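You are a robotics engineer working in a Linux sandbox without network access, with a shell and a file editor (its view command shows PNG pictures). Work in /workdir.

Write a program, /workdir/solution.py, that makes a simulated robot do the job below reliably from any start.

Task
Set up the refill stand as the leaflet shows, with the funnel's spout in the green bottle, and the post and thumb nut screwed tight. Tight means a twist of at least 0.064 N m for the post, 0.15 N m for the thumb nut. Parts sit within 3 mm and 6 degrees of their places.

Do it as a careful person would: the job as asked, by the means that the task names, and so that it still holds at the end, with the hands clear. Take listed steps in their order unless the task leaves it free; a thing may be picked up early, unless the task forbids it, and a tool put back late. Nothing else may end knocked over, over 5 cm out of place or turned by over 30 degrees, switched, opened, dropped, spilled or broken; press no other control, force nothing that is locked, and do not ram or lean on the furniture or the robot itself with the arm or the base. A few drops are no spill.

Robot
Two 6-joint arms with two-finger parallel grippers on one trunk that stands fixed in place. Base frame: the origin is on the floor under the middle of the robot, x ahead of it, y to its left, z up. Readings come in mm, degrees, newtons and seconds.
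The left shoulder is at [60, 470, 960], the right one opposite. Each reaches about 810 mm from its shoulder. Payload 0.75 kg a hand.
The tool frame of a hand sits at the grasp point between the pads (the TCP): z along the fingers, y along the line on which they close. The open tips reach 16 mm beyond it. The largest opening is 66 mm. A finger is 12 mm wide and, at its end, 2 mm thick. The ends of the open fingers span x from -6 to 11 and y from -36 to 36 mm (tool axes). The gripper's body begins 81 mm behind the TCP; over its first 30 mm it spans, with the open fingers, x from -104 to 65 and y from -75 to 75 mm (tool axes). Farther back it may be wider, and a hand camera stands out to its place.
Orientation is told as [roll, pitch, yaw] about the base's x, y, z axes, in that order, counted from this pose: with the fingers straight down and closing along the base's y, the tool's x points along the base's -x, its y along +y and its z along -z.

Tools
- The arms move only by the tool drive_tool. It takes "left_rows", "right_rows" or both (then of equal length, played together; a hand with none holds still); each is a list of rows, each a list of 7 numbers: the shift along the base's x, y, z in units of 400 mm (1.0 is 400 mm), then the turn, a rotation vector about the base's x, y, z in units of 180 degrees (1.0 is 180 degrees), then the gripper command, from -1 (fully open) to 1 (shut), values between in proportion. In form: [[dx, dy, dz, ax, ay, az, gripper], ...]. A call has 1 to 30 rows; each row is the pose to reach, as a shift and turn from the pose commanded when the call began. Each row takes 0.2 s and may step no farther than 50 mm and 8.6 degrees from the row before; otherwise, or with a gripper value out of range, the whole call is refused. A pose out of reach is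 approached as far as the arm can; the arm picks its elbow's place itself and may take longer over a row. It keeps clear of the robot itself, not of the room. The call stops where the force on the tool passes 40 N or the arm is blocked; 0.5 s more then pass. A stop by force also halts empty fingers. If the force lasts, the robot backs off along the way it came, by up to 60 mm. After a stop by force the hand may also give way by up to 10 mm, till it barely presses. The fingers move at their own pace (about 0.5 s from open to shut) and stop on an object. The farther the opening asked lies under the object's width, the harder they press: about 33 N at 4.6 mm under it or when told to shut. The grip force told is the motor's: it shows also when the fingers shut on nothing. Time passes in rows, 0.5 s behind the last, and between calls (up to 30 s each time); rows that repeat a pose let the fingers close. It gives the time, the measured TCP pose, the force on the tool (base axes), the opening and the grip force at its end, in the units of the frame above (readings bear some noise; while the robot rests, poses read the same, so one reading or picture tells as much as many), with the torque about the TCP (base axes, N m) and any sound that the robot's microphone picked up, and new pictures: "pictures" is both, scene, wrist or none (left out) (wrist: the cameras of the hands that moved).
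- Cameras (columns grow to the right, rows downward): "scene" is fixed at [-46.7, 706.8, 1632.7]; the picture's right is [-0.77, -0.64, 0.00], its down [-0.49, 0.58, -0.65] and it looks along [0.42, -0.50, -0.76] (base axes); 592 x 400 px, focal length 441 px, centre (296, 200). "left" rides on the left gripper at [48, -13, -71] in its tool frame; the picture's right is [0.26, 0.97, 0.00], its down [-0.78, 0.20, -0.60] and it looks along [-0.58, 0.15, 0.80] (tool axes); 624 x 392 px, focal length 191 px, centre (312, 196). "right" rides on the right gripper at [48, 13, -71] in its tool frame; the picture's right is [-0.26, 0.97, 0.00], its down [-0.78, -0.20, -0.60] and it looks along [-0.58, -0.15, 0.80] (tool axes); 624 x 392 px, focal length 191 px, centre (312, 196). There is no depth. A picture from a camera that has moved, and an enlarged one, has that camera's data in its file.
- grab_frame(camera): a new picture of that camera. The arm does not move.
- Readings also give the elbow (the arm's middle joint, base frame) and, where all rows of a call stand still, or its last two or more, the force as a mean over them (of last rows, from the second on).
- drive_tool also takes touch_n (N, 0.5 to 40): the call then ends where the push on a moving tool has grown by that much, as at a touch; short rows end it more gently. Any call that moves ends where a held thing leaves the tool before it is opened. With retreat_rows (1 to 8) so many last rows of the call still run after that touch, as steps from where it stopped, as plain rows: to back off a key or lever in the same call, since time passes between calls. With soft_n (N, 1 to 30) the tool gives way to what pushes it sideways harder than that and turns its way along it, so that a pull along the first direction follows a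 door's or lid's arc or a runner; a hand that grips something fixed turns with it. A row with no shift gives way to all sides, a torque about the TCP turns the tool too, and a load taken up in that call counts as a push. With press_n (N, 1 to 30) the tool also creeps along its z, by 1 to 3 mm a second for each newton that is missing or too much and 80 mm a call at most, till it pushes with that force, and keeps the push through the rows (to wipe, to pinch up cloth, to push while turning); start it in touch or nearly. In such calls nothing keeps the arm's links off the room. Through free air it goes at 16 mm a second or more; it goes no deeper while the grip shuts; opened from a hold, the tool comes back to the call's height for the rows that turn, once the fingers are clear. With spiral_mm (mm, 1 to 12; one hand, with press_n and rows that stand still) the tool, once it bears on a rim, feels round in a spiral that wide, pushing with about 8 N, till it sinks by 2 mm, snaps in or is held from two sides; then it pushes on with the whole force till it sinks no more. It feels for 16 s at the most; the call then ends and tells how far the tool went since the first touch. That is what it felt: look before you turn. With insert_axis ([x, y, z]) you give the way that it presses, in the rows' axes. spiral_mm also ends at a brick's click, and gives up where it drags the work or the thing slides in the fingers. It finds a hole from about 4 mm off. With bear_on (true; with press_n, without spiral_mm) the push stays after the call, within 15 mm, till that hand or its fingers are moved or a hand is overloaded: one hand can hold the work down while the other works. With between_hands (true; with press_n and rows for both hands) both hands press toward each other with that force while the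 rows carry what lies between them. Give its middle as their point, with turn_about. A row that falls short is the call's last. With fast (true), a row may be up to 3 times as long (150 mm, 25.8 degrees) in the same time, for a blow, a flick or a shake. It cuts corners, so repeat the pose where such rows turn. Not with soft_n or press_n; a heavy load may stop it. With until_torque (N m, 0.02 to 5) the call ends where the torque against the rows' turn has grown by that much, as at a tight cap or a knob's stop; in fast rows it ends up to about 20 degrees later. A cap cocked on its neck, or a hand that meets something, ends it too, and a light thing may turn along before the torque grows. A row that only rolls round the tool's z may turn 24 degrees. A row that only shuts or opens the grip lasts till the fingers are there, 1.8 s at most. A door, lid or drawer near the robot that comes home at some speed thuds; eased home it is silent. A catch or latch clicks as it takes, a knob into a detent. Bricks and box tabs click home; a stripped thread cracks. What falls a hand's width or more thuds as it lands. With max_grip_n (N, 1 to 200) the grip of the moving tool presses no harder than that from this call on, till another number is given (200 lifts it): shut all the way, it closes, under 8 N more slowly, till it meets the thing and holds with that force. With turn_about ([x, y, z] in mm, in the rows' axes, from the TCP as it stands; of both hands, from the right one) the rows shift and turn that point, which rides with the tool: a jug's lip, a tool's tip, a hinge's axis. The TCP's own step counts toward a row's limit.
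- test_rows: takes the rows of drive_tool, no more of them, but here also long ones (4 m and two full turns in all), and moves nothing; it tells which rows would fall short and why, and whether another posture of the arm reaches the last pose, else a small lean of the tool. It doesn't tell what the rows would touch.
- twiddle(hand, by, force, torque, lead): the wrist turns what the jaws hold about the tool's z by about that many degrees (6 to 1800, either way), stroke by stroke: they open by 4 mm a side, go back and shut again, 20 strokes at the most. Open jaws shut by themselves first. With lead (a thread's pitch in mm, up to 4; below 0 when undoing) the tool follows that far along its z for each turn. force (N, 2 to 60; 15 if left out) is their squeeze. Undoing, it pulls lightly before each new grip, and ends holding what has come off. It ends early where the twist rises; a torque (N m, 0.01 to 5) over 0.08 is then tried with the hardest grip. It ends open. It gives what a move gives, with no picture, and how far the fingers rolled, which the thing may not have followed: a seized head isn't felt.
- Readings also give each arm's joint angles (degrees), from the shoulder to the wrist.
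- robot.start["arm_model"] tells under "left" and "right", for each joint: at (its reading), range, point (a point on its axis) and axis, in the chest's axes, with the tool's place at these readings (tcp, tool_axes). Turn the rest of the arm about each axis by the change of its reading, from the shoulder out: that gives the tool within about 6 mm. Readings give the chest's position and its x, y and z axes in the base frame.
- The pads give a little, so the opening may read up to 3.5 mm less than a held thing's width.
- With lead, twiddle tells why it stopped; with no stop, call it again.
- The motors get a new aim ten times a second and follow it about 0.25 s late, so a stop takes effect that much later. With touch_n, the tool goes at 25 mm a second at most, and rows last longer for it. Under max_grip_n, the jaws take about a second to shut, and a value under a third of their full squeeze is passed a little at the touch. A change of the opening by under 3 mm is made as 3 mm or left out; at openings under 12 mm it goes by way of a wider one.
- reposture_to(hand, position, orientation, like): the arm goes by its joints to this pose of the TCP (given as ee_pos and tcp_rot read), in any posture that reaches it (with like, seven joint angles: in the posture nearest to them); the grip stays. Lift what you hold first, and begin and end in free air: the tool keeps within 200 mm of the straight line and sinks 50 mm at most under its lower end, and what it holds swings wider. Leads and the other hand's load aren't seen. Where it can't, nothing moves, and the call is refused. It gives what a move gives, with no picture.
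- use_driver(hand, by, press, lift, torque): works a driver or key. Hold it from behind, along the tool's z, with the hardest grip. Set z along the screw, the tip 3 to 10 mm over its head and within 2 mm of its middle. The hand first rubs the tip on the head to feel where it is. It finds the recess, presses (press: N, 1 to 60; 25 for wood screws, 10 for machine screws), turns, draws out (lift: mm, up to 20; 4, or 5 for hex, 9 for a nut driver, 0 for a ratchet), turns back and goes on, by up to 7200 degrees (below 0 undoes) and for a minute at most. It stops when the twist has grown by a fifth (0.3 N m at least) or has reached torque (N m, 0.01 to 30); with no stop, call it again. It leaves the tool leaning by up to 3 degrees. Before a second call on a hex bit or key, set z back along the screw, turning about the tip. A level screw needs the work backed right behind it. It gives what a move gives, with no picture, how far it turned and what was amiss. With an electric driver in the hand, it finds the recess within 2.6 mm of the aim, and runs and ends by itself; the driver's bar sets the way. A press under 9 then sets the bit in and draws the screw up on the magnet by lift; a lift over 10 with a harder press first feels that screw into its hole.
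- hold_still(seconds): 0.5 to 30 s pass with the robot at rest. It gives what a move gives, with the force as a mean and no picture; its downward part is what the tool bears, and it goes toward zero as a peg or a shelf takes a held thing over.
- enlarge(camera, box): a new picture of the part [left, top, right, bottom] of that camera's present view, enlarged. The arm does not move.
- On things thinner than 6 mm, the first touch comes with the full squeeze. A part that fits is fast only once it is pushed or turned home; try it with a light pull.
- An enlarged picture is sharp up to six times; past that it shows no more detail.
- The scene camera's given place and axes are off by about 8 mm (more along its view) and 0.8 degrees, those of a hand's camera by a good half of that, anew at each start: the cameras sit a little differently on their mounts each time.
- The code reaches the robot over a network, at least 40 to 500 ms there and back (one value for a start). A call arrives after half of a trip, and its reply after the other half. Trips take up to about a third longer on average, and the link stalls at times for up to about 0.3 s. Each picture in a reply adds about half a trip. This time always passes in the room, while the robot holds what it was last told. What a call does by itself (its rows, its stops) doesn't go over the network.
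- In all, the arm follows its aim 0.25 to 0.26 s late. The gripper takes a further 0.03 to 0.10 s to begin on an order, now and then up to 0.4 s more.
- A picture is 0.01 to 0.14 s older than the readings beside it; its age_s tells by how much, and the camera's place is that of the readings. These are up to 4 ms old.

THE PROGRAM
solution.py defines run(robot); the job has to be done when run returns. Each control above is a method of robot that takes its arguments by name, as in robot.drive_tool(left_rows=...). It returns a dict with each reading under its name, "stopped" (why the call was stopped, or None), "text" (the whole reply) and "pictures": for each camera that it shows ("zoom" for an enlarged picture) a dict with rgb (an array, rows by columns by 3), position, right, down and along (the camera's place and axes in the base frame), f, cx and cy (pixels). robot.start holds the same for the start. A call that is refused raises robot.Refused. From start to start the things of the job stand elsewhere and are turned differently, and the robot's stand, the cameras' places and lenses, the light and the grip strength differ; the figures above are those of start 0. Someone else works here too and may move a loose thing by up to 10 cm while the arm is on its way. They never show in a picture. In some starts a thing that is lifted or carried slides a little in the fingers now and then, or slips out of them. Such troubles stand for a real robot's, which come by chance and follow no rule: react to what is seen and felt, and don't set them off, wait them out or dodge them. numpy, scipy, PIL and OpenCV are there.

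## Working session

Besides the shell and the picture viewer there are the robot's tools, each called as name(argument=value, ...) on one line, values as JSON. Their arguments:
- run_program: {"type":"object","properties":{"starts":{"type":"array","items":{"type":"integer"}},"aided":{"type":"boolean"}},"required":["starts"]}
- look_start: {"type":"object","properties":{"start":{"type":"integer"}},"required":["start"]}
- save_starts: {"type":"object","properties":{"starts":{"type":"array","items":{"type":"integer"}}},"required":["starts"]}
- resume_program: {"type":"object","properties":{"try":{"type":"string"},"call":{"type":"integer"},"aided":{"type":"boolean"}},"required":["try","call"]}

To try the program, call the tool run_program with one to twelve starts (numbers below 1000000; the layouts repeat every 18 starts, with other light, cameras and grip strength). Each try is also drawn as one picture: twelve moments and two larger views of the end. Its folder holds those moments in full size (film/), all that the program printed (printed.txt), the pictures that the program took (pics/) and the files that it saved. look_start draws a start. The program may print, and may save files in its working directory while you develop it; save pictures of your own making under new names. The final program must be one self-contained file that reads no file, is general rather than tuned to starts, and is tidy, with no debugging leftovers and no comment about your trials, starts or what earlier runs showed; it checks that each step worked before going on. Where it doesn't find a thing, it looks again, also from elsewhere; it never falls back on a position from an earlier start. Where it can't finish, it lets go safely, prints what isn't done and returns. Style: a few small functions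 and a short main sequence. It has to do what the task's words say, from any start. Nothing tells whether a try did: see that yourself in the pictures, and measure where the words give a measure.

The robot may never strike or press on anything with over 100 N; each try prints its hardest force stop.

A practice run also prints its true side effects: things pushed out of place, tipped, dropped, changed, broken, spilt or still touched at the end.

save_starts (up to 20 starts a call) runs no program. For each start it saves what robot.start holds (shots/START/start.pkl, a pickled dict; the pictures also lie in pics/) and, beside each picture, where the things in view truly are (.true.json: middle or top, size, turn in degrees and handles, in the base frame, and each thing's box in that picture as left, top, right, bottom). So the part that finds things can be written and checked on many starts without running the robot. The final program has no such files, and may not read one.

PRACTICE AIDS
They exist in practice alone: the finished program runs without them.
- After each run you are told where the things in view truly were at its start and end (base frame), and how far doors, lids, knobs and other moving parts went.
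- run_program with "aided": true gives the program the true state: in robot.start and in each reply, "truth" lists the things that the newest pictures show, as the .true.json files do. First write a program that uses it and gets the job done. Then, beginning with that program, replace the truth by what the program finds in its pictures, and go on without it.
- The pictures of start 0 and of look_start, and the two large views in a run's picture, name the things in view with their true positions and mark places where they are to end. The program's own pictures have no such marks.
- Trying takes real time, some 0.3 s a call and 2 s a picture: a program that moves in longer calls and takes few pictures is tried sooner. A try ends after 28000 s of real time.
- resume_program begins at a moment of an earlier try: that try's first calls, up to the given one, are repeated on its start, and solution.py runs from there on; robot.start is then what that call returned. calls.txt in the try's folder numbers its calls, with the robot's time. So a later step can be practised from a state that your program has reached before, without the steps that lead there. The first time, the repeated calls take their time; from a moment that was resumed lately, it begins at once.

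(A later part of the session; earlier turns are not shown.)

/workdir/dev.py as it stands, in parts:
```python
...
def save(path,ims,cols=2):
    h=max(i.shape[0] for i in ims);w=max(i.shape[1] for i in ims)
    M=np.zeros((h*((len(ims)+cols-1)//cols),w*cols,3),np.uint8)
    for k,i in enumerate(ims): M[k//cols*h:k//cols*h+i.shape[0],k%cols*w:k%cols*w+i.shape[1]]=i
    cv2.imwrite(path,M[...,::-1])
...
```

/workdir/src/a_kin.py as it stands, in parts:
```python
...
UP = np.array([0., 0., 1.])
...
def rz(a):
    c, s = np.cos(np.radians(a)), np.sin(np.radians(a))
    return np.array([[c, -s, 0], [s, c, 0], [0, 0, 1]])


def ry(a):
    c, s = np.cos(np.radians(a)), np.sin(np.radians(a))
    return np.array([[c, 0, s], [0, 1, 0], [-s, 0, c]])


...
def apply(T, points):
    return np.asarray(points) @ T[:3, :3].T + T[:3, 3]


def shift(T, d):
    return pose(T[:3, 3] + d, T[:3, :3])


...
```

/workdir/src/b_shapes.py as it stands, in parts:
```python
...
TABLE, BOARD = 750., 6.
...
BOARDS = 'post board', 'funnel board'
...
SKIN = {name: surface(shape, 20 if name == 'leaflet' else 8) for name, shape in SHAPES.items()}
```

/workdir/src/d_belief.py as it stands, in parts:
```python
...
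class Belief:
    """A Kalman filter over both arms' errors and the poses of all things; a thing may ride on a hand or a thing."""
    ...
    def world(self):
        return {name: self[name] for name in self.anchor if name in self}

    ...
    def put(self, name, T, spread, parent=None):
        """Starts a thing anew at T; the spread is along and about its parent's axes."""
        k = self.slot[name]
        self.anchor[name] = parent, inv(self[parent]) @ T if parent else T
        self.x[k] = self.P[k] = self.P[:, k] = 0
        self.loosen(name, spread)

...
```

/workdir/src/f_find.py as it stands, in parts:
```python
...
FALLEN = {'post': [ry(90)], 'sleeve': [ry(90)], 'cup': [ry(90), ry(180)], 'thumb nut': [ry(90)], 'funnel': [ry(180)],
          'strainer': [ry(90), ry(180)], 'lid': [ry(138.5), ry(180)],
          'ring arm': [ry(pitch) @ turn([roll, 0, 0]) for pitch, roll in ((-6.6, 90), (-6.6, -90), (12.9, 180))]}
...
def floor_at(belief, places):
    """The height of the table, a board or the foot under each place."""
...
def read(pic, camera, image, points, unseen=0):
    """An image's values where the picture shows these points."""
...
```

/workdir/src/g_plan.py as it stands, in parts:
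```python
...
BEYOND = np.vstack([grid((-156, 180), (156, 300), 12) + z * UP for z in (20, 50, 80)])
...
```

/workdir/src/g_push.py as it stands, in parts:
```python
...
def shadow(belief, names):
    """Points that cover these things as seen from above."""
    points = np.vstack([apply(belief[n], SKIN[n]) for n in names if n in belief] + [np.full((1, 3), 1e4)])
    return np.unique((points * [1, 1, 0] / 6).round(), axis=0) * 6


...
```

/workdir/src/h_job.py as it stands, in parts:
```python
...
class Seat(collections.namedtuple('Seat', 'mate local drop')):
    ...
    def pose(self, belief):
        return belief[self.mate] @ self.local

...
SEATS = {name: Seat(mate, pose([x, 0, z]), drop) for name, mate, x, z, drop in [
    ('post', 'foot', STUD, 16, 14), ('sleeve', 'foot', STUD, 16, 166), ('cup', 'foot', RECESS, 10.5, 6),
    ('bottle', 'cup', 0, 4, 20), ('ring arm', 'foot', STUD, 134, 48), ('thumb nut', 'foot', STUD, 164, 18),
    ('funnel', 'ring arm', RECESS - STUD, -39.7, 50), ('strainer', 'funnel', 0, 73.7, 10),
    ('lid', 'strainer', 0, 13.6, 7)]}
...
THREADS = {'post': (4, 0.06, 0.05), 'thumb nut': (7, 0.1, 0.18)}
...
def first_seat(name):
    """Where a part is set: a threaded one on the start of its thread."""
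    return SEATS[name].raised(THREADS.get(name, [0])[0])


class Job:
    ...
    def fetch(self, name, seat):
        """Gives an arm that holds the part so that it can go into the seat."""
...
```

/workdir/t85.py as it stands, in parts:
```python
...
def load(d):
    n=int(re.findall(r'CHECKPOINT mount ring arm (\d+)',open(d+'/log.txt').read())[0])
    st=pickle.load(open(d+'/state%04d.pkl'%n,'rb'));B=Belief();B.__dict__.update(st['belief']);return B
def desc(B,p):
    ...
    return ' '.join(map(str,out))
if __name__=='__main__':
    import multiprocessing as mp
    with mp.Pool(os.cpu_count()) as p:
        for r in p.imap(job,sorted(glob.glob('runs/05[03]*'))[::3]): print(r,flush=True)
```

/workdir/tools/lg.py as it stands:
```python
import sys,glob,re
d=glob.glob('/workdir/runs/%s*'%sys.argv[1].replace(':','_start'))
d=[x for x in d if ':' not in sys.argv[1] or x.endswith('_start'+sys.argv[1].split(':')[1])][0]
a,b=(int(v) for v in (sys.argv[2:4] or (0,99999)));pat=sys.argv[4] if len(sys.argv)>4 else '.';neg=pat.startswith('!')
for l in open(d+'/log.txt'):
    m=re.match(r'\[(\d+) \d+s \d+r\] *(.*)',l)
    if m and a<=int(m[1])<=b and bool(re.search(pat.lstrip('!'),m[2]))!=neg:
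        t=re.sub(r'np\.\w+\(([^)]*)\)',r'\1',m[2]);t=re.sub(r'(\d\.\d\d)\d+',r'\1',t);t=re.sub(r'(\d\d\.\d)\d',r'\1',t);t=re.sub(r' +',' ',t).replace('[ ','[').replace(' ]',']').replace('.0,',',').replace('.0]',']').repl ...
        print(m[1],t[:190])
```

run_program(starts=[142,143,144,145,146,147,148,150,151,152,153,175], aided=true)

```text
start 142: the program ran to its end; ended at 1652 s after 1052 calls; force stops 0; side effects: none; picture: runs/056_start142/film.png
truly, at the start (base frame, mm): stand foot middle [378.0, -69.0, 765.0], turned 17.0 degrees; spacer sleeve middle [417.0, -333.0, 815.0], turned -90.0 degrees; ring arm middle [352.0, -247.0, 771.0], turned -91.0 degrees; bottle cup middle [331.0, 291.0, 766.0], turned 8.0 degrees; refill bottle middle [421.0, 15.0, 780.0], turned -165.0 degrees; funnel middle [271.0, 170.0, 798.0], turned -2.0 degrees; strainer middle [295.0, 59.0, 765.0], turned -109.0 degrees; funnel lid middle [423.0, 258.0, 770.0], turned 71.0 degrees; post middle [416.0, -233.0, 839.0], turned -90.0 degrees; thumb nut middle [341.0, -342.0, 763.0], turned -27.0 degrees; funnel board middle [350.0, 175.0, 781.0], turned -90.0 degrees; refill stand leaflet middle [663.0, 68.0, 883.0], turned -90.0 degrees; post board middle [352.0, -279.0, 775.0], turned -90.0 degrees; crumpled wet wipe middle [594.0, -226.0, 762.0], its own corners [[528.0, -187.0, 778.0], [560.0, -263.0, 753.0], [630.0, -280.0, 770.0], [619.0, -183.0, 753.0]], 54% lying open
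truly, at the end (base frame, mm): stand foot middle [367.0, -61.0, 765.0], turned 46.0 degrees; spacer sleeve middle [332.0, -97.0, 825.0], turned -100.0 degrees; ring arm middle [362.0, -66.0, 899.0], turned 45.0 degrees; bottle cup middle [386.0, -42.0, 772.0], turned 165.0 degrees; refill bottle middle [387.0, -42.0, 810.0], turned 103.0 degrees; funnel middle [387.0, -43.0, 886.0], turned -123.0 degrees; strainer middle [387.0, -43.0, 928.0], turned 139.0 degrees; funnel lid middle [388.0, -43.0, 946.0], turned -88.0 degrees; post middle [332.0, -97.0, 849.0], turned -38.0 degrees; thumb nut middle [332.0, -97.0, 921.0], turned 150.0 degrees; post board middle [351.0, -279.0, 775.0], turned -90.0 degrees; funnel board middle [350.0, 175.0, 781.0], turned -90.0 degrees
Trying again: the right arm stopped: faked slip.
Trying again: the right arm stopped: faked slip.
Trying again: the cup is not where it was.
Trying again: the right arm stopped: faked slip.
The stand is set up.

start 143: the program ran to its end; ended at 2098 s after 1350 calls; force stops 0; side effects: none; picture: runs/056_start143/film.png
truly, at the start (base frame, mm): stand foot middle [436.0, -14.0, 765.0], turned -23.0 degrees; spacer sleeve middle [448.0, -311.0, 815.0], turned -99.0 degrees; ring arm middle [315.0, -341.0, 770.0], turned -29.0 degrees; bottle cup middle [323.0, 316.0, 768.0], turned 81.0 degrees; refill bottle middle [459.0, 305.0, 802.0], turned -105.0 degrees; funnel middle [507.0, 165.0, 770.0], turned -106.0 degrees; strainer middle [352.0, 115.0, 766.0], turned 110.0 degrees; funnel lid middle [378.0, 225.0, 770.0], turned -88.0 degrees; post middle [464.0, -213.0, 839.0], turned -99.0 degrees; thumb nut middle [512.0, -189.0, 762.0], turned -86.0 degrees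; post board middle [392.0, -247.0, 775.0], turned -99.0 degrees; funnel board middle [382.0, 225.0, 781.0], turned -88.0 degrees; crumpled wet wipe middle [644.0, -176.0, 762.0], its own corners [[578.0, -137.0, 778.0], [610.0, -213.0, 753.0], [680.0, -230.0, 770.0], [669.0, -133.0, 753.0]], 54% lying open; refill stand leaflet middle [692.0, 123.0, 883.0], turned -91.0 degrees; fresh wet wipe middle [690.0, -291.0, 760.0], its own corners [[614.0, -272.0, 760.0], [615.0, -310.0, 760.0], [765.0, -310.0, 760.0], [764.0, -272.0, 760.0]], 65% lying open; pack of wet wipes middle [690.0, -292.0, 759.0]
truly, at the end (base frame, mm): stand foot middle [421.0, -19.0, 765.0], turned 58.0 degrees; spacer sleeve middle [395.0, -62.0, 825.0], turned -5.0 degrees; ring arm middle [418.0, -25.0, 899.0], turned 57.0 degrees; bottle cup middle [436.0, 4.0, 772.0], turned 139.0 degrees; refill bottle middle [437.0, 3.0, 810.0], turned 71.0 degrees; funnel middle [437.0, 4.0, 886.0], turned -172.0 degrees; strainer middle [436.0, 4.0, 928.0], turned 129.0 degrees; funnel lid middle [436.0, 4.0, 946.0], turned -138.0 degrees; thumb nut middle [394.0, -62.0, 921.0], turned 18.0 degrees; post board middle [392.0, -247.0, 775.0], turned -99.0 degrees; funnel board middle [381.0, 225.0, 781.0], turned -88.0 degrees
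truly, parts that move: hand lotion flip lid turns from 0 (shut) to 150 (open) degrees: -0 at the start, -0 to -0 on the way, -0 at the end; foot talc flip lid turns from 0 (shut) to 150 (open) degrees: -0 at the start, -0 to -0 on the way, -0 at the end
Trying again: the right arm stopped: faked slip.
Trying again: the right arm stopped: faked slip.
Trying again: the thumb nut is not where it was.
Trying again: the thumb nut is not found.
Trying again: the right arm stopped: faked slip.
The stand is set up.

start 144: the program ran to its end; ended at 1398 s after 1119 calls; force stops 0; side effects: none; picture: runs/056_start144/film.png
truly, at the start (base frame, mm): stand foot middle [476.0, -78.0, 765.0], turned -34.0 degrees; spacer sleeve middle [511.0, -396.0, 815.0], turned -101.0 degrees; ring arm middle [440.0, -267.0, 771.0], turned -13.0 degrees; bottle cup middle [358.0, 284.0, 767.0], turned 124.0 degrees; refill bottle middle [444.0, 252.0, 802.0], turned 10.0 degrees; funnel middle [495.0, 86.0, 798.0], turned 38.0 degrees; strainer middle [523.0, 261.0, 766.0], turned 59.0 degrees; funnel lid middle [364.0, 82.0, 770.0], turned -75.0 degrees; post middle [530.0, -298.0, 839.0], turned -101.0 degrees; thumb nut middle [350.0, -367.0, 763.0], turned 123.0 degrees; funnel board middle [446.0, 177.0, 781.0], turned -85.0 degrees; post board middle [458.0, -330.0, 775.0], turned -101.0 degrees; refill stand leaflet middle [731.0, 194.0, 883.0], turned -80.0 degrees
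truly, at the end (base frame, mm): stand foot middle [421.0, -57.0, 765.0], turned 50.0 degrees; spacer sleeve middle [389.0, -94.0, 825.0], turned -166.0 degrees; ring arm middle [416.0, -61.0, 899.0], turned 50.0 degrees; bottle cup middle [439.0, -36.0, 772.0], turned 157.0 degrees; refill bottle middle [439.0, -36.0, 810.0], turned 102.0 degrees; funnel middle [439.0, -36.0, 886.0], turned -19.0 degrees; strainer middle [439.0, -35.0, 928.0], turned 127.0 degrees; funnel lid middle [440.0, -36.0, 946.0], turned -48.0 degrees; post middle [388.0, -95.0, 849.0], turned -28.0 degrees; thumb nut middle [388.0, -95.0, 921.0], turned 33.0 degrees; post board middle [456.0, -330.0, 775.0], turned -101.0 degrees
truly, parts that move: foot talc flip lid turns from 0 (shut) to 150 (open) degrees: -0 at the start, -0 to -0 on the way, -0 at the end
Trying again: the foot is not where it was.
Trying again: the left arm stopped: faked slip.
Trying again: the left arm stopped: faked slip.
Trying again: the right arm stopped: faked slip.
The stand is set up.

start 145: the program ran to its end; ended at 1623 s after 1115 calls; force stops 0; side effects: none; picture: runs/056_start145/film.png
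truly, at the start (base frame, mm): stand foot middle [484.0, -81.0, 765.0], turned 158.0 degrees; spacer sleeve middle [516.0, -389.0, 815.0], turned -99.0 degrees; ring arm middle [444.0, -339.0, 771.0], turned -93.0 degrees; bottle cup middle [371.0, 215.0, 768.0], turned -91.0 degrees; refill bottle middle [480.0, 250.0, 802.0], turned 12.0 degrees; funnel middle [546.0, 91.0, 792.0], turned 68.0 degrees; strainer middle [540.0, 174.0, 766.0], turned 171.0 degrees; funnel lid middle [433.0, 155.0, 770.0], turned -91.0 degrees; post middle [532.0, -290.0, 839.0], turned -99.0 degrees; thumb nut middle [378.0, -223.0, 763.0], turned -72.0 degrees; funnel board middle [437.0, 155.0, 781.0], turned -91.0 degrees; post board middle [461.0, -324.0, 775.0], turned -99.0 degrees; refill stand leaflet middle [729.0, 151.0, 883.0], turned -96.0 degrees
truly, at the end (base frame, mm): stand foot middle [414.0, -107.0, 765.0], turned 135.0 degrees; ring arm middle [418.0, -111.0, 899.0], turned 135.0 degrees; bottle cup middle [395.0, -87.0, 772.0], turned 142.0 degrees; refill bottle middle [395.0, -87.0, 810.0], turned 109.0 degrees; funnel middle [394.0, -86.0, 886.0], turned 5.0 degrees; strainer middle [393.0, -86.0, 928.0], turned 176.0 degrees; funnel lid middle [393.0, -85.0, 946.0], turned -176.0 degrees; thumb nut middle [449.0, -142.0, 921.0], turned -67.0 degrees; post board middle [461.0, -324.0, 775.0], turned -99.0 degrees
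truly, parts that move: foot talc flip lid turns from 0 (shut) to 150 (open) degrees: -0 at the start, -0 to -0 on the way, -0 at the end
Trying again: the left arm stopped: faked slip.
Trying again: the right arm stopped: faked slip.
Trying again: the right arm stopped: faked slip.
The stand is set up.

start 146: the program ran to its end; ended at 1370 s after 486 calls; force stops 0; side effects: none; picture: runs/056_start146/film.png
truly, at the start (base frame, mm): stand foot middle [392.0, -19.0, 765.0], turned -180.0 degrees; spacer sleeve middle [480.0, -275.0, 815.0], turned -87.0 degrees; ring arm middle [342.0, -280.0, 771.0], turned 99.0 degrees; bottle cup middle [325.0, 374.0, 768.0], turned -87.0 degrees; refill bottle middle [400.0, 364.0, 802.0], turned -177.0 degrees; funnel middle [472.0, 256.0, 798.0], turned 82.0 degrees; strainer middle [317.0, 188.0, 766.0], turned -34.0 degrees; funnel lid middle [483.0, 159.0, 769.0], turned -29.0 degrees; post middle [476.0, -175.0, 839.0], turned -87.0 degrees; thumb nut middle [316.0, -175.0, 763.0], turned -110.0 degrees; post board middle [413.0, -223.0, 775.0], turned -87.0 degrees; funnel board middle [377.0, 273.0, 781.0], turned -93.0 degrees; crumpled wet wipe middle [644.0, -126.0, 762.0], its own corners [[578.0, -87.0, 778.0], [610.0, -163.0, 753.0], [680.0, -180.0, 770.0], [669.0, -83.0, 753.0]], 54% lying open; refill stand leaflet middle [671.0, 287.0, 883.0], turned -94.0 degrees; fresh wet wipe middle [690.0, -241.0, 760.0], its own corners [[614.0, -222.0, 760.0], [615.0, -260.0, 760.0], [765.0, -260.0, 760.0], [764.0, -222.0, 760.0]], 65% lying open
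truly, at the end (base frame, mm): stand foot middle [343.0, -63.0, 765.0], turned 165.0 degrees; spacer sleeve middle [479.0, -279.0, 815.0], turned -87.0 degrees; ring arm middle [341.0, -286.0, 771.0], turned 100.0 degrees; bottle cup middle [325.0, 374.0, 768.0], turned -87.0 degrees; refill bottle middle [400.0, 364.0, 802.0], turned -177.0 degrees; funnel middle [472.0, 256.0, 798.0], turned 82.0 degrees; strainer middle [317.0, 188.0, 766.0], turned -34.0 degrees; funnel lid middle [483.0, 159.0, 769.0], turned -29.0 degrees; post middle [496.0, -120.0, 793.0], turned -81.0 degrees; thumb nut middle [315.0, -180.0, 763.0], turned -110.0 degrees; funnel board middle [377.0, 273.0, 781.0], turned -93.0 degrees; post board middle [411.0, -228.0, 775.0], turned -87.0 degrees
truly, parts that move: foot talc flip lid turns from 0 (shut) to 150 (open) degrees: -0 at the start, -0 to -0 on the way, -0 at the end
Trying again: the right arm stopped: faked slip.
Trying again: the post is not where it was.
Trying again: no hand can bring the post to its place.
Trying again: no hand can bring the post to its place.
Trying again: the post is not where it was.
Trying again: no hand can bring the post to its place.
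Trying again: no hand can bring the post to its place.
Trying again: no hand can bring the post to its place.
Trying again: no hand can bring the post to its place.
Trying again: no hand can bring the post to its place.
Trying again: no hand can bring the post to its place.
Trying again: no hand can bring the post to its place.
Trying again: no hand can bring the post to its place.
Trying again: the post is not where it was.
Trying again: the post is not where it was.
Not done: mount the post, screw the post, mount the sleeve, mount the cup, mount the bottle, mount the ring arm, mount the thumb nut, screw the thumb nut, mount the funnel, mount the strainer, mount the lid, inspect the stand.

start 147: the program ran to its end; ended at 1491 s after 1048 calls; force stops 0; side effects: none; picture: runs/056_start147/film.png
truly, at the start (base frame, mm): stand foot middle [296.0, -90.0, 765.0], turned 168.0 degrees; spacer sleeve middle [363.0, -364.0, 815.0], turned -84.0 degrees; ring arm middle [285.0, -246.0, 771.0], turned 82.0 degrees; bottle cup middle [247.0, 281.0, 767.0], turned -167.0 degrees; refill bottle middle [326.0, 208.0, 802.0], turned -74.0 degrees; funnel middle [362.0, 78.0, 798.0], turned -116.0 degrees; strainer middle [267.0, 83.0, 766.0], turned 137.0 degrees; funnel lid middle [241.0, 194.0, 770.0], turned 82.0 degrees; post middle [352.0, -265.0, 839.0], turned -84.0 degrees; thumb nut middle [272.0, -406.0, 763.0], turned 124.0 degrees; funnel board middle [280.0, 171.0, 781.0], turned -84.0 degrees; refill stand leaflet middle [583.0, 141.0, 883.0], turned -85.0 degrees; post board middle [292.0, -317.0, 775.0], turned -84.0 degrees; crumpled wet wipe middle [544.0, -226.0, 762.0], its own corners [[478.0, -187.0, 778.0], [510.0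, -263.0, 753.0], [580.0, -280.0, 770.0], [569.0, -183.0, 753.0]], 54% lying open; fresh wet wipe middle [589.0, -341.0, 760.0], its own corners [[514.0, -323.0, 760.0], [514.0, -360.0, 760.0], [664.0, -360.0, 760.0], [664.0, -322.0, 760.0]], 65% lying open; pack of wet wipes middle [590.0, -342.0, 759.0]
truly, at the end (base frame, mm): stand foot middle [299.0, -88.0, 765.0], turned 169.0 degrees; spacer sleeve middle [349.0, -97.0, 825.0], turned 93.0 degrees; ring arm middle [306.0, -88.0, 899.0], turned 169.0 degrees; bottle cup middle [272.0, -83.0, 772.0], turned -76.0 degrees; refill bottle middle [272.0, -83.0, 810.0], turned 154.0 degrees; funnel middle [273.0, -81.0, 886.0], turned -67.0 degrees; strainer middle [273.0, -81.0, 928.0], turned 0.0 degrees; funnel lid middle [273.0, -81.0, 946.0], turned -147.0 degrees; post middle [348.0, -97.0, 849.0], turned -139.0 degrees; thumb nut middle [348.0, -97.0, 921.0], turned -5.0 degrees; post board middle [291.0, -324.0, 775.0], turned -85.0 degrees; funnel board middle [280.0, 171.0, 781.0], turned -84.0 degrees; dish cloth middle [493.0, -642.0, 751.0], its own corners [[398.0, -543.0, 751.0], [393.0, -731.0, 751.0], [581.0, -738.0, 751.0], [587.0, -550.0, 751.0]], 100% lying open
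truly, parts that move: elbow rub flip lid turns from 0 (shut) to 150 (open) degrees: -0 at the start, -0 to -0 on the way, -0 at the end; night lotion flip lid turns from 0 (shut) to 150 (open) degrees: -0 at the start, -0 to -0 on the way, -0 at the end
Trying again: the right arm stopped: faked slip.
Trying again: the left arm stopped: faked slip.
Trying again: the right arm stopped in row 7 (right hand): the held thing left the tool.
Trying again: the right arm stopped: faked slip.
The stand is set up.

start 148: the program ran to its end; ended at 2405 s after 1521 calls; force stops 0; side effects: rf lid on the floor; picture: runs/056_start148/film.png
truly, at the start (base frame, mm): stand foot middle [462.0, -84.0, 765.0], turned 41.0 degrees; spacer sleeve middle [500.0, -361.0, 815.0], turned -90.0 degrees; ring arm middle [395.0, -384.0, 771.0], turned 100.0 degrees; bottle cup middle [346.0, 281.0, 768.0], turned -90.0 degrees; refill bottle middle [430.0, 270.0, 802.0], turned -113.0 degrees; funnel middle [524.0, 119.0, 771.0], turned -67.0 degrees; strainer middle [337.0, 131.0, 766.0], turned -90.0 degrees; funnel lid middle [400.0, 189.0, 770.0], turned -90.0 degrees; post middle [500.0, -261.0, 839.0], turned -90.0 degrees; thumb nut middle [348.0, -248.0, 763.0], turned 85.0 degrees; funnel board middle [404.0, 189.0, 781.0], turned -90.0 degrees; post board middle [435.0, -307.0, 775.0], turned -90.0 degrees; crumpled wet wipe middle [694.0, -226.0, 762.0], its own corners [[628.0, -187.0, 778.0], [660.0, -263.0, 753.0], [730.0, -280.0, 770.0], [719.0, -183.0, 753.0]], 54% lying open; refill stand leaflet middle [753.0, 172.0, 883.0], turned -90.0 degrees
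truly, at the end (base frame, mm): stand foot middle [442.0, -64.0, 765.0], turned 47.0 degrees; spacer sleeve middle [408.0, -100.0, 825.0], turned 107.0 degrees; ring arm middle [437.0, -69.0, 899.0], turned 47.0 degrees; bottle cup middle [461.0, -44.0, 772.0], turned 143.0 degrees; refill bottle middle [461.0, -44.0, 810.0], turned 86.0 degrees; funnel middle [462.0, -44.0, 886.0], turned -94.0 degrees; strainer middle [461.0, -44.0, 928.0], turned 131.0 degrees; funnel lid middle [340.0, 64.0, 14.0], turned 23.0 degrees; thumb nut middle [408.0, -100.0, 921.0], turned 134.0 degrees; post board middle [435.0, -307.0, 775.0], turned -90.0 degrees; funnel board middle [402.0, 190.0, 781.0], turned -90.0 degrees
truly, parts that move: foot talc flip lid turns from 0 (shut) to 150 (open) degrees: -0 at the start, -0 to -0 on the way, -0 at the end
Trying again: the right arm stopped: faked slip.
Trying again: the right arm stopped: faked slip.
Trying again: the left arm stopped: faked slip.
Trying again: the lid is not found.
Trying again: the lid is not found.
Trying again: the lid is not found.
Trying again: the lid is not found.
Trying again: the lid is not found.
Trying again: the lid is not found.
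Trying again: the lid is not found.
Trying again: the lid is not found.
Trying again: the lid is not found.
Trying again: the lid is not found.
Trying again: the lid is not found.
Trying again: the lid is not found.
Trying again: the lid is not found.
Not done: mount the lid, inspect the stand.

start 150: the program ran to its end; ended at 1310 s after 751 calls; force stops 0; side effects: none; picture: runs/056_start150/film.png
truly, at the start (base frame, mm): stand foot middle [364.0, -51.0, 765.0], turned 91.0 degrees; spacer sleeve middle [421.0, -344.0, 815.0], turned -81.0 degrees; ring arm middle [302.0, -418.0, 769.0], turned -40.0 degrees; bottle cup middle [280.0, 263.0, 768.0], turned 48.0 degrees; refill bottle middle [501.0, 253.0, 769.0], turned 84.0 degrees; funnel middle [409.0, 163.0, 798.0], turned 128.0 degrees; strainer middle [243.0, 137.0, 766.0], turned 92.0 degrees; funnel lid middle [319.0, 177.0, 770.0], turned -93.0 degrees; post middle [406.0, -245.0, 839.0], turned -81.0 degrees; thumb nut middle [255.0, -247.0, 763.0], turned 34.0 degrees; funnel board middle [323.0, 177.0, 781.0], turned -93.0 degrees; post board middle [348.0, -299.0, 775.0], turned -81.0 degrees; refill stand leaflet middle [629.0, 109.0, 883.0], turned -98.0 degrees; crumpled wet wipe middle [594.0, -226.0, 762.0], its own corners [[528.0, -187.0, 778.0], [560.0, -263.0, 753.0], [630.0, -280.0, 770.0], [619.0, -183.0, 753.0]], 54% lying open; fresh wet wipe middle [639.0, -341.0, 760.0], its own corners [[564.0, -323.0, 760.0], [564.0, -360.0, 760.0], [714.0, -360.0, 760.0], [714.0, -322.0, 760.0]], 65% lying open; pack of wet wipes middle [640.0, -342.0, 759.0]
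truly, at the end (base frame, mm): stand foot middle [364.0, -54.0, 765.0], turned 89.0 degrees; spacer sleeve middle [363.0, -104.0, 825.0], turned 95.0 degrees; ring arm middle [354.0, -342.0, 775.0], turned -29.0 degrees; bottle cup middle [365.0, -26.0, 772.0], turned -97.0 degrees; refill bottle middle [365.0, -25.0, 810.0], turned -6.0 degrees; funnel middle [409.0, 163.0, 798.0], turned 128.0 degrees; strainer middle [243.0, 137.0, 766.0], turned 92.0 degrees; funnel lid middle [319.0, 177.0, 770.0], turned -93.0 degrees; post middle [363.0, -104.0, 849.0], turned 176.0 degrees; thumb nut middle [255.0, -247.0, 763.0], turned 34.0 degrees; post board middle [348.0, -299.0, 775.0], turned -82.0 degrees; funnel board middle [323.0, 177.0, 781.0], turned -93.0 degrees
Trying again: the left arm stopped: faked slip.
Trying again: the right arm stopped: faked slip.
Trying again: no hand can bring the ring arm to its place.
Trying again: no hand can bring the ring arm to its place.
Trying again: no hand can bring the ring arm to its place.
Trying again: no hand can bring the ring arm to its place.
Trying again: no hand can bring the ring arm to its place.
Trying again: no hand can bring the ring arm to its place.
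Trying again: no hand can bring the ring arm to its place.
Trying again: no hand can bring the ring arm to its place.
Trying again: no hand can bring the ring arm to its place.
Trying again: no hand can bring the ring arm to its place.
Trying again: no hand can bring the ring arm to its place.
Trying again: no hand can bring the ring arm to its place.
Trying again: no hand can bring the ring arm to its place.
Not done: mount the ring arm, mount the thumb nut, screw the thumb nut, mount the funnel, mount the strainer, mount the lid, inspect the stand.

start 151: the program ran to its end; ended at 2566 s after 1550 calls; force stops 0; side effects: none; picture: runs/056_start151/film.png
truly, at the start (base frame, mm): stand foot middle [491.0, -38.0, 765.0], turned 31.0 degrees; spacer sleeve middle [558.0, -328.0, 815.0], turned -89.0 degrees; ring arm middle [456.0, -349.0, 771.0], turned -172.0 degrees; bottle cup middle [433.0, 317.0, 768.0], turned 169.0 degrees; refill bottle middle [512.0, 332.0, 802.0], turned 34.0 degrees; funnel middle [561.0, 135.0, 798.0], turned -158.0 degrees; strainer middle [403.0, 114.0, 765.0], turned 91.0 degrees; funnel lid middle [481.0, 231.0, 770.0], turned -86.0 degrees; post middle [556.0, -228.0, 839.0], turned -89.0 degrees; thumb nut middle [392.0, -178.0, 762.0], turned 5.0 degrees; post board middle [492.0, -274.0, 775.0], turned -89.0 degrees; funnel board middle [485.0, 231.0, 781.0], turned -86.0 degrees; crumpled wet wipe middle [744.0, -176.0, 762.0], its own corners [[678.0, -137.0, 778.0], [710.0, -213.0, 753.0], [780.0, -230.0, 770.0], [769.0, -133.0, 753.0]], 54% lying open
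truly, at the end (base frame, mm): stand foot middle [451.0, -65.0, 765.0], turned 41.0 degrees; spacer sleeve middle [413.0, -98.0, 825.0], turned -105.0 degrees; ring arm middle [446.0, -69.0, 899.0], turned 41.0 degrees; bottle cup middle [473.0, -47.0, 772.0], turned 53.0 degrees; refill bottle middle [473.0, -47.0, 810.0], turned 42.0 degrees; funnel middle [473.0, -47.0, 886.0], turned -149.0 degrees; strainer middle [472.0, -46.0, 928.0], turned 161.0 degrees; funnel lid middle [472.0, -45.0, 946.0], turned 171.0 degrees; post middle [413.0, -97.0, 849.0], turned 86.0 degrees; thumb nut middle [413.0, -97.0, 921.0], turned -37.0 degrees; post board middle [492.0, -274.0, 775.0], turned -89.0 degrees
truly, parts that move: spray bottle trigger turns from 0 (shut) to 20 (open) degrees: -0 at the start, -0 to -0 on the way, -0 at the end
Trying again: the right arm stopped: faked slip.
Trying again: the sleeve is not found.
Trying again: the sleeve is not found.
Trying again: the sleeve is not where it was.
Trying again: the sleeve is not where it was.
Trying again: the sleeve is not where it was.
Trying again: the sleeve is not where it was.
Trying again: the sleeve is not where it was.
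Trying again: the sleeve is not where it was.
Trying again: the sleeve is not where it was.
Trying again: the right arm stopped: faked slip.
Trying again: the right arm stopped: faked slip.
The stand is set up.

start 152: the program ran to its end; ended at 1511 s after 989 calls; force stops 0; side effects: none; picture: runs/056_start152/film.png
truly, at the start (base frame, mm): stand foot middle [362.0, -123.0, 765.0], turned 131.0 degrees; spacer sleeve middle [414.0, -421.0, 815.0], turned -79.0 degrees; ring arm middle [337.0, -426.0, 771.0], turned 88.0 degrees; bottle cup middle [258.0, 226.0, 768.0], turned -14.0 degrees; refill bottle middle [477.0, 240.0, 769.0], turned 99.0 degrees; funnel middle [486.0, 133.0, 768.0], turned 24.0 degrees; strainer middle [322.0, 61.0, 766.0], turned -80.0 degrees; funnel lid middle [324.0, 148.0, 770.0], turned -80.0 degrees; post middle [396.0, -323.0, 839.0], turned -79.0 degrees; thumb nut middle [413.0, -373.0, 763.0], turned -153.0 degrees; funnel board middle [328.0, 149.0, 781.0], turned -80.0 degrees; refill stand leaflet middle [638.0, 105.0, 883.0], turned -92.0 degrees; post board middle [340.0, -379.0, 775.0], turned -79.0 degrees; crumpled wet wipe middle [594.0, -276.0, 762.0], its own corners [[528.0, -237.0, 778.0], [560.0, -313.0, 753.0], [630.0, -330.0, 770.0], [619.0, -233.0, 753.0]], 54% lying open; fresh wet wipe middle [639.0, -391.0, 760.0], its own corners [[564.0, -373.0, 760.0], [564.0, -410.0, 760.0], [714.0, -410.0, 760.0], [714.0, -372.0, 760.0]], 65% lying open; pack of wet wipes middle [640.0, -392.0, 759.0]
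truly, at the end (base frame, mm): stand foot middle [362.0, -126.0, 765.0], turned 130.0 degrees; spacer sleeve middle [393.0, -164.0, 825.0], turned 170.0 degrees; ring arm middle [365.0, -131.0, 899.0], turned 131.0 degrees; bottle cup middle [343.0, -105.0, 772.0], turned -79.0 degrees; refill bottle middle [343.0, -105.0, 810.0], turned -102.0 degrees; funnel middle [343.0, -106.0, 886.0], turned -107.0 degrees; strainer middle [343.0, -106.0, 928.0], turned -67.0 degrees; funnel lid middle [343.0, -107.0, 946.0], turned 133.0 degrees; post middle [394.0, -164.0, 849.0], turned -41.0 degrees; thumb nut middle [394.0, -164.0, 921.0], turned 75.0 degrees; post board middle [334.0, -370.0, 775.0], turned -76.0 degrees; funnel board middle [327.0, 149.0, 781.0], turned -80.0 degrees
truly, parts that move: night lotion flip lid turns from 0 (shut) to 150 (open) degrees: -0 at the start, -0 to -0 on the way, -0 at the end; elbow rub flip lid turns from 0 (shut) to 150 (open) degrees: -0 at the start, -0 to -0 on the way, -0 at the end; hand lotion flip lid turns from 0 (shut) to 150 (open) degrees: -0 at the start, -0 to -0 on the way, -0 at the end
Trying again: the right arm stopped: faked slip.
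Trying again: the left arm stopped: faked slip.
Trying again: something is in the way of the right hand.
Trying again: the right arm stopped: faked slip.
The stand is set up.

start 153: the program ran to its end; ended at 1521 s after 1056 calls; force stops 0; side effects: none; picture: runs/056_start153/film.png
truly, at the start (base frame, mm): stand foot middle [442.0, 4.0, 765.0], turned 23.0 degrees; spacer sleeve middle [484.0, -263.0, 815.0], turned -80.0 degrees; ring arm middle [402.0, -301.0, 771.0], turned 129.0 degrees; bottle cup middle [319.0, 319.0, 768.0], turned 95.0 degrees; refill bottle middle [497.0, 308.0, 802.0], turned -87.0 degrees; funnel middle [442.0, 223.0, 798.0], turned -155.0 degrees; strainer middle [337.0, 132.0, 766.0], turned -90.0 degrees; funnel lid middle [315.0, 223.0, 770.0], turned -89.0 degrees; post middle [467.0, -165.0, 839.0], turned -80.0 degrees; thumb nut middle [308.0, -268.0, 762.0], turned 180.0 degrees; post board middle [411.0, -220.0, 775.0], turned -80.0 degrees; funnel board middle [385.0, 223.0, 781.0], turned -96.0 degrees; crumpled wet wipe middle [644.0, -176.0, 762.0], its own corners [[578.0, -137.0, 778.0], [610.0, -213.0, 753.0], [680.0, -230.0, 770.0], [669.0, -133.0, 753.0]], 54% lying open; refill stand leaflet middle [677.0, 248.0, 883.0], turned -95.0 degrees
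truly, at the end (base frame, mm): stand foot middle [393.0, -12.0, 765.0], turned 44.0 degrees; spacer sleeve middle [358.0, -47.0, 825.0], turned 21.0 degrees; ring arm middle [389.0, -17.0, 899.0], turned 42.0 degrees; bottle cup middle [413.0, 7.0, 772.0], turned 172.0 degrees; refill bottle middle [413.0, 6.0, 810.0], turned 95.0 degrees; funnel middle [415.0, 5.0, 886.0], turned 112.0 degrees; strainer middle [415.0, 5.0, 928.0], turned 178.0 degrees; funnel lid middle [415.0, 4.0, 946.0], turned 107.0 degrees; post middle [357.0, -47.0, 849.0], turned 48.0 degrees; thumb nut middle [357.0, -47.0, 921.0], turned -60.0 degrees; funnel board middle [385.0, 223.0, 781.0], turned -96.0 degrees; post board middle [409.0, -221.0, 775.0], turned -80.0 degrees
truly, parts that move: hand lotion flip lid turns from 0 (shut) to 150 (open) degrees: -0 at the start, -0 to -0 on the way, -0 at the end
Trying again: the left arm stopped: faked slip.
Trying again: the right arm stopped: faked slip.
Trying again: the left arm stopped: faked slip.
The stand is set up.

start 175: the program ran to its end; ended at 2227 s after 1209 calls; force stops 0; side effects: rf bottle on the floor; picture: runs/056_start175/film.png
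truly, at the start (base frame, mm): stand foot middle [477.0, -136.0, 765.0], turned -70.0 degrees; spacer sleeve middle [511.0, -402.0, 815.0], turned -85.0 degrees; ring arm middle [444.0, -447.0, 771.0], turned 101.0 degrees; bottle cup middle [383.0, 210.0, 768.0], turned 119.0 degrees; refill bottle middle [604.0, 197.0, 769.0], turned 103.0 degrees; funnel middle [547.0, 23.0, 798.0], turned 141.0 degrees; strainer middle [456.0, 12.0, 766.0], turned -26.0 degrees; funnel lid middle [476.0, 111.0, 770.0], turned 84.0 degrees; post middle [501.0, -303.0, 839.0], turned -85.0 degrees; thumb nut middle [377.0, -461.0, 761.0], turned -39.0 degrees; funnel board middle [452.0, 121.0, 781.0], turned -89.0 degrees; post board middle [441.0, -354.0, 775.0], turned -85.0 degrees; crumpled wet wipe middle [694.0, -276.0, 762.0], its own corners [[628.0, -237.0, 778.0], [660.0, -313.0, 753.0], [730.0, -330.0, 770.0], [719.0, -233.0, 753.0]], 54% lying open; refill stand leaflet middle [737.0, 95.0, 883.0], turned -97.0 degrees
truly, at the end (base frame, mm): stand foot middle [389.0, -123.0, 765.0], turned 65.0 degrees; spacer sleeve middle [367.0, -168.0, 825.0], turned 64.0 degrees; ring arm middle [444.0, -447.0, 771.0], turned 101.0 degrees; bottle cup middle [402.0, -97.0, 772.0], turned -175.0 degrees; refill bottle middle [450.0, -72.0, 19.0], turned -174.0 degrees; funnel middle [547.0, 23.0, 798.0], turned 141.0 degrees; strainer middle [458.0, -3.0, 764.0], turned -29.0 degrees; funnel lid middle [476.0, 111.0, 770.0], turned 84.0 degrees; post middle [368.0, -168.0, 849.0], turned -167.0 degrees; thumb nut middle [376.0, -461.0, 761.0], turned -39.0 degrees; post board middle [441.0, -354.0, 775.0], turned -85.0 degrees
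truly, parts that move: night lotion flip lid turns from 0 (shut) to 150 (open) degrees: -0 at the start, -0 to -0 on the way, -0 at the end; elbow rub flip lid turns from 0 (shut) to 150 (open) degrees: -0 at the start, -0 to -0 on the way, -0 at the end; hand lotion flip lid turns from 0 (shut) to 150 (open) degrees: -0 at the start, -0 to -0 on the way, -0 at the end
Trying again: the left arm stopped: faked slip.
Trying again: the cup is not where it was.
Trying again: the left arm stopped in row 6 (left hand): the held thing left the tool.
Trying again: the bottle is not found.
Trying again: the bottle is not found.
Trying again: the bottle is not found.
Trying again: the bottle is not found.
Trying again: the bottle is not found.
Trying again: the bottle is not found.
Trying again: the bottle is not found.
Trying again: the bottle is not found.
Trying again: the bottle is not found.
Trying again: the bottle is not found.
Trying again: the bottle is not found.
Trying again: the bottle is not found.
Trying again: the bottle is not found.
Not done: mount the bottle, mount the ring arm, mount the thumb nut, screw the thumb nut, mount the funnel, mount the strainer, mount the lid, inspect the stand.
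```

```bash
cd /workdir; export OMP_NUM_THREADS=1; grep -h DROPPING runs/056_*/log.txt | cut -d']' -f2- | cut -c10- | tr '\n' ';' | sed 's/  */ /g;s/\.[0-9]*//g'; echo; python3 tools/lg.py 056:146 100 260 'DROP|TROUBLE| err |find|plan|aside \[' | head -40; python3 tools/lg.py 056:150 500 640 'DROP|TROUBLE| err |find|plan' | head -14; python3 - <<'EOF'
from PIL import Image
import glob
ims=[Image.open('/workdir/runs/056_start%d/film.png'%s).crop((0,600,1280,1000)) for s in (146,150)]
o=Image.new('RGB',(1280,800));[o.paste(i,(0,400*k)) for k,i in enumerate(ims)];o.save('/workdir/v/a.png')
EOF
```

```text
 post 7 12 [ 376 -149 941]; sleeve 7 15 [ 412 -301 1067 ]; thumb nut 4 15 [ 347 -339 937]; post 2 5 [ 438 -147 935]; ring arm 9 26 [ 311 -286 995]; thumb nut 14 33 [ 424 -178 946]; cup 23 32 [382 41 838]; bottle 8 24 [420 181 883]; thumb nut 13 24 [ 405 -263 983]; bottle 11 19 [394 16 884]; ring arm 10 31 [ 447 -263 983]; thumb nut 8 32 [ 342 -252 975]; post 8 12 [ 425 -100 938]; sleeve 10 26 [ 375 -319 1073]; bottle 5 28 [264 266 881]; thumb nut 20 35 [ 342 -287 997]; post 10 30 [ 476 -204 944]; thumb nut 7 17 [ 365 -221 978]; lid 9 21 [417 124 997]; cup 14 20 [357 51 848]; ring arm 8 22 [ 296 -368 991]; sleeve 7 19 [ 574 -322 1021]; ring arm 15 27 [ 478 -215 986]; thumb nut 5 16 [ 359 -212 897]; post 2 6 [ 401 -272 940 ]; cup 13 21 [327 48 834]; thumb nut 8 22 [ 409 -326 975]; bottle 5 36 [427 334 879]; thumb nut 13 20 [ 337 -153 974]; strainer 9 22 [319 146 981]; cup 17 25 [434 70 834];
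116 DROPPING post 8 12 [425.3 -100.9 938.7]
120 TROUBLE the right arm stopped: faked slip None
137 find post [0.56 0.52 0.52 0.52] 0.55
152 find post [0.54 0.54 0.54 0.53] 0.55
169 find post [0.6 0.57 0.57 0.56] 0.59
169 post err [29.6 -22.9 -23.7] tilt 93.8/63 yaw 86.9/-85.0 [493, -134, 794] @ 169
169 plan post (43.3, 'right') 90.0 12 None
175 TROUBLE the post is not where it was post
190 find post [0.56 0.56 0.55 0.55] 0.55
205 find post [0.54 0.53 0.53 0.53] 0.56
205 post err [147.3 214.4 -31.4] tilt 86.3/63 yaw -1.4/-79.0 [494, -130, 793] @ 205
205 aside [475.8 -174.4 756.1] None
205 aside [475.8 -174.4 756.1] None
205 TROUBLE no hand can bring the post to its place post
219 find post [0.57 0.45 0.43 0.41] 0.63
219 post err [78.3 301.7 -41.3] tilt 93.2/63 yaw 85.9/-79.0 [494, -130, 793] @ 219
219 foot err [-1.13 1.39 -1.46] tilt 0.8/0 yaw 166.3/165.0 [343, -63, 765] @ 219
220 aside [474.5 -175.6 756.1] None
220 aside [474.5 -175.6 756.1] None
220 TROUBLE no hand can bring the post to its place post
233 find post [0.56 0.48 0.47 0.46] 0.55
248 find post [0.55 0.54 0.54 0.53] 0.58
248 post err [-8.44 -0.82 -22.9] tilt 85.7/63 yaw 78.7/-79.0 [494, -130, 793] @ 248
248 aside [475.8 -174.4 756.1] (10.3, 'right')
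248 plan post (10.3, 'right') 60.0 12 None
525 bottle err [0.24 -0.6 0.18] tilt 0.4/0 yaw -40.0/-6.0 [365, -25, 810] @ 525
525 foot err [0.23 0.11 -0.2] tilt 0.2/0 yaw 89.0/89.0 [364, -54, 765] @ 525
526 plan ring arm (5.99, 'right') 0.00 28 None
544 DROPPING ring arm 8 22 [296.5 -368.6 991.6]
548 TROUBLE the right arm stopped: faked slip None
565 find ring arm [0.74 0.73 0.72 0.69] 0.76
565 ring arm err [0.33 -0.85 -1.92] tilt 90.0/90 yaw -27.6/-29.0 [354, -342, 775] @ 565
565 TROUBLE no hand can bring the ring arm to its place ring arm
578 ring arm err [0.18 -0.94 -1.72] tilt 90.2/90 yaw -27.5/-29.0 [354, -342, 775] @ 578
578 foot err [-1.61 0.6 -0.27] tilt 0.2/0 yaw 89.1/89.0 [364, -54, 765] @ 578
579 TROUBLE no hand can bring the ring arm to its place ring arm
592 ring arm err [0.01 -1.1 -1.72] tilt 90.3/90 yaw -27.6/-29.0 [354, -342, 775] @ 592
592 foot err [-1.34 0.48 -0.28] tilt 0.2/0 yaw 89.0/89.0 [364, -54, 765] @ 592
593 TROUBLE no hand can bring the ring arm to its place ring arm
```

View /workdir/v/a.png

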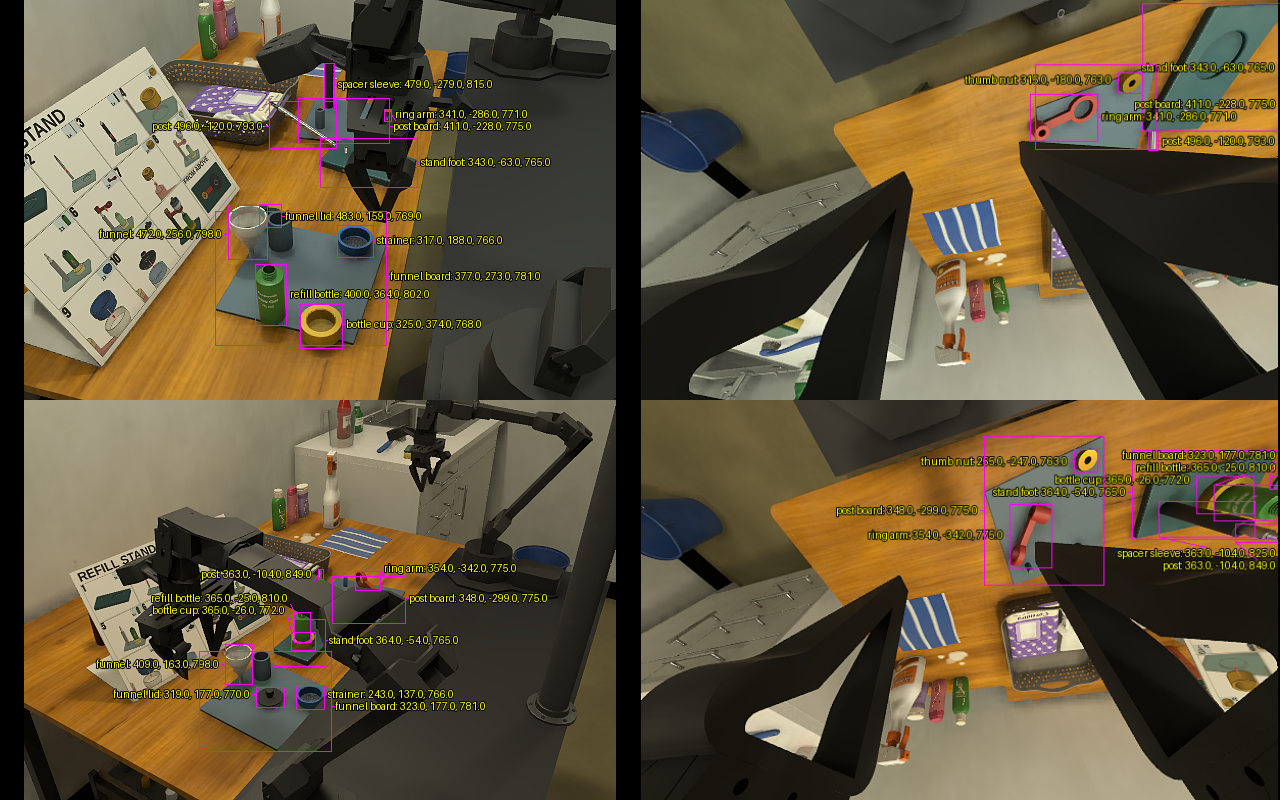

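```bash
cd /workdir; cat > t87.py <<'EOF'
from t85 import *
ORDER=list(SEATS)
def state(d,name):
    k=ORDER.index(name);lab='position foot' if k==0 else ('screw ' if ORDER[k-1] in THREADS else 'mount ')+ORDER[k-1]
    n=int(re.findall(r'CHECKPOINT %s (\d+)'%lab,open(d+'/log.txt').read())[0])
    st=pickle.load(open(d+'/state%04d.pkl'%n,'rb'));J=Job.__new__(Job);J.__dict__.update(st['job']);J.belief=Belief();J.belief.__dict__.update(st['belief']);return J
def case(name,k,seed):
    rng=np.random.default_rng(seed);d=sorted(glob.glob('runs/05[03]*'))[seed%24];J=state(d,name);B=J.belief
    rest=([ry(90)]*(name=='bottle')+[ry(71)]*(name=='funnel')+FALLEN.get(name,[]))[k]
    a,b=B[name][:3,3],B['foot'][:3,3];edge=shadow(B,BOARDS)[:,0].min()
    B.anchor.pop(name);oth=cKDTree(np.vstack([apply(T,SKIN[n]) for n,T in B.world().items()]));oth=cKDTree(oth.data[oth.data[:,2]>TABLE+9])
    while 1:
        p=a+(b-a)*rng.uniform(0,.8)+rng.normal(0,45,3);R=rz(rng.uniform(0,360))@rest
        T=pose(p-R@SKIN[name].mean(0),R);s=apply(T,SKIN[name]);f=floor_at(B,s)
        T=shift(T,(f-s[:,2]).max()*UP);s=apply(T,SKIN[name])
        if s[:,0].min()>edge-10 and f.max()<TABLE+9 and oth.query(s)[0].min()>4 and cKDTree(apply(B['post board'],BEYOND)).query(s)[0].min()>12 and s[:,0].max()<B['post board'][0,3]+190: break
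    B.put(name,T,np.ones(6));return J,d
class Done(Exception): pass
def solve(J,name):
    def pick(n,plan): raise Done(('relay' if plan.giver else 'move')+'%.0f'%plan.cost)
    J.pick=pick
    try: J.fetch(name,first_seat(name))
    except Done as e: return str(e)
    except Trouble: return 'NONE'
def job(a):
    J,d=case(*a);return solve(J,a[0])
if __name__=='__main__':
    import multiprocessing as mp
    N=int(sys.argv[1])
    with mp.Pool(2) as p:
        for name in sys.argv[2:] or ORDER:
            for k in range(len(FALLEN.get(name,[]))+(name in('bottle','funnel'))):
                t=time.time();print(name,k,*p.map(job,[(name,k,100+s) for s in range(N)],1),'%.0fs'%(time.time()-t),flush=True)
EOF
nohup python3 t87.py 10 > v/cover.txt 2>&1 &
sleep 570; cat v/cover.txt
```

```text
post 0 move18 move43 move21 move20 move19 move17 move28 move24 move34 move20 54s
sleeve 0 relay8 relay7 move25 move16 move19 move18 move21 move19 move25 move18 79s
cup 0 move28 NONE move23 relay11 relay14 move24 move29 move25 relay9 relay11 98s
cup 1 relay7 relay8 relay11 relay7 relay7 relay9 relay7 relay8 relay7 relay7 174s
bottle 0 move16 relay6 move18 move17 relay10 move11 move18 move15 move37 move20 111s
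ring arm 0 move22 move38 NONE move24 NONE NONE move25 move29 move26 move23 51s
```

```bash
cd /workdir; sleep 575; cat v/cover.txt
```

```text
post 0 move18 move43 move21 move20 move19 move17 move28 move24 move34 move20 54s
sleeve 0 relay8 relay7 move25 move16 move19 move18 move21 move19 move25 move18 79s
cup 0 move28 NONE move23 relay11 relay14 move24 move29 move25 relay9 relay11 98s
cup 1 relay7 relay8 relay11 relay7 relay7 relay9 relay7 relay8 relay7 relay7 174s
bottle 0 move16 relay6 move18 move17 relay10 move11 move18 move15 move37 move20 111s
ring arm 0 move22 move38 NONE move24 NONE NONE move25 move29 move26 move23 51s
ring arm 1 NONE NONE move42 move31 NONE NONE NONE move27 move21 NONE 178s
ring arm 2 relay5 relay8 relay6 relay15 relay5 relay6 relay11 relay2 relay4 relay9 159s
thumb nut 0 move16 NONE move14 move19 NONE relay8 move38 move27 move27 move19 81s
funnel 0 move19 move17 move23 move33 move24 NONE move21 move18 move21 move23 28s
funnel 1 relay5 relay5 relay6 relay5 relay6 relay6 relay5 relay6 relay5 relay5 87s
strainer 0 move21 NONE move18 relay9 move25 move20 move23 move23 move22 move19 61s
```

```bash
cd /workdir; sleep 420; cat v/cover.txt | tail -n +7; grep -h "held thing left" runs/0[345]*/log.txt | grep STOPPED | wc -l; python3 - <<'EOF'
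import glob,re,collections
c=collections.Counter();n=0
for f in sorted(glob.glob('/workdir/runs/0[345]*/log.txt')):
    if '/056' in f: continue
    L=open(f).read().split('\n');step=None;n+=any('STEP inspect' in l for l in L)
    for l in L:
        if 'STEP' in l: step=l.split('STEP ')[1]
        if 'STOPPED' in l and 'held thing' in l: c[step]+=1
print(n,c)
EOF
```

```text
ring arm 1 NONE NONE move42 move31 NONE NONE NONE move27 move21 NONE 178s
ring arm 2 relay5 relay8 relay6 relay15 relay5 relay6 relay11 relay2 relay4 relay9 159s
thumb nut 0 move16 NONE move14 move19 NONE relay8 move38 move27 move27 move19 81s
funnel 0 move19 move17 move23 move33 move24 NONE move21 move18 move21 move23 28s
funnel 1 relay5 relay5 relay6 relay5 relay6 relay6 relay5 relay6 relay5 relay5 87s
strainer 0 move21 NONE move18 relay9 move25 move20 move23 move23 move22 move19 61s
strainer 1 relay7 relay7 relay9 relay8 relay9 relay9 relay7 relay9 relay8 relay8 151s
lid 0 relay4 NONE relay7 relay5 relay5 relay7 relay5 relay7 relay6 relay15 222s
17
61 Counter({'mount post': 4, 'mount sleeve': 3, 'mount thumb nut': 3, 'mount funnel': 2, 'mount cup': 1, 'mount bottle': 1, 'mount ring arm': 1})
```

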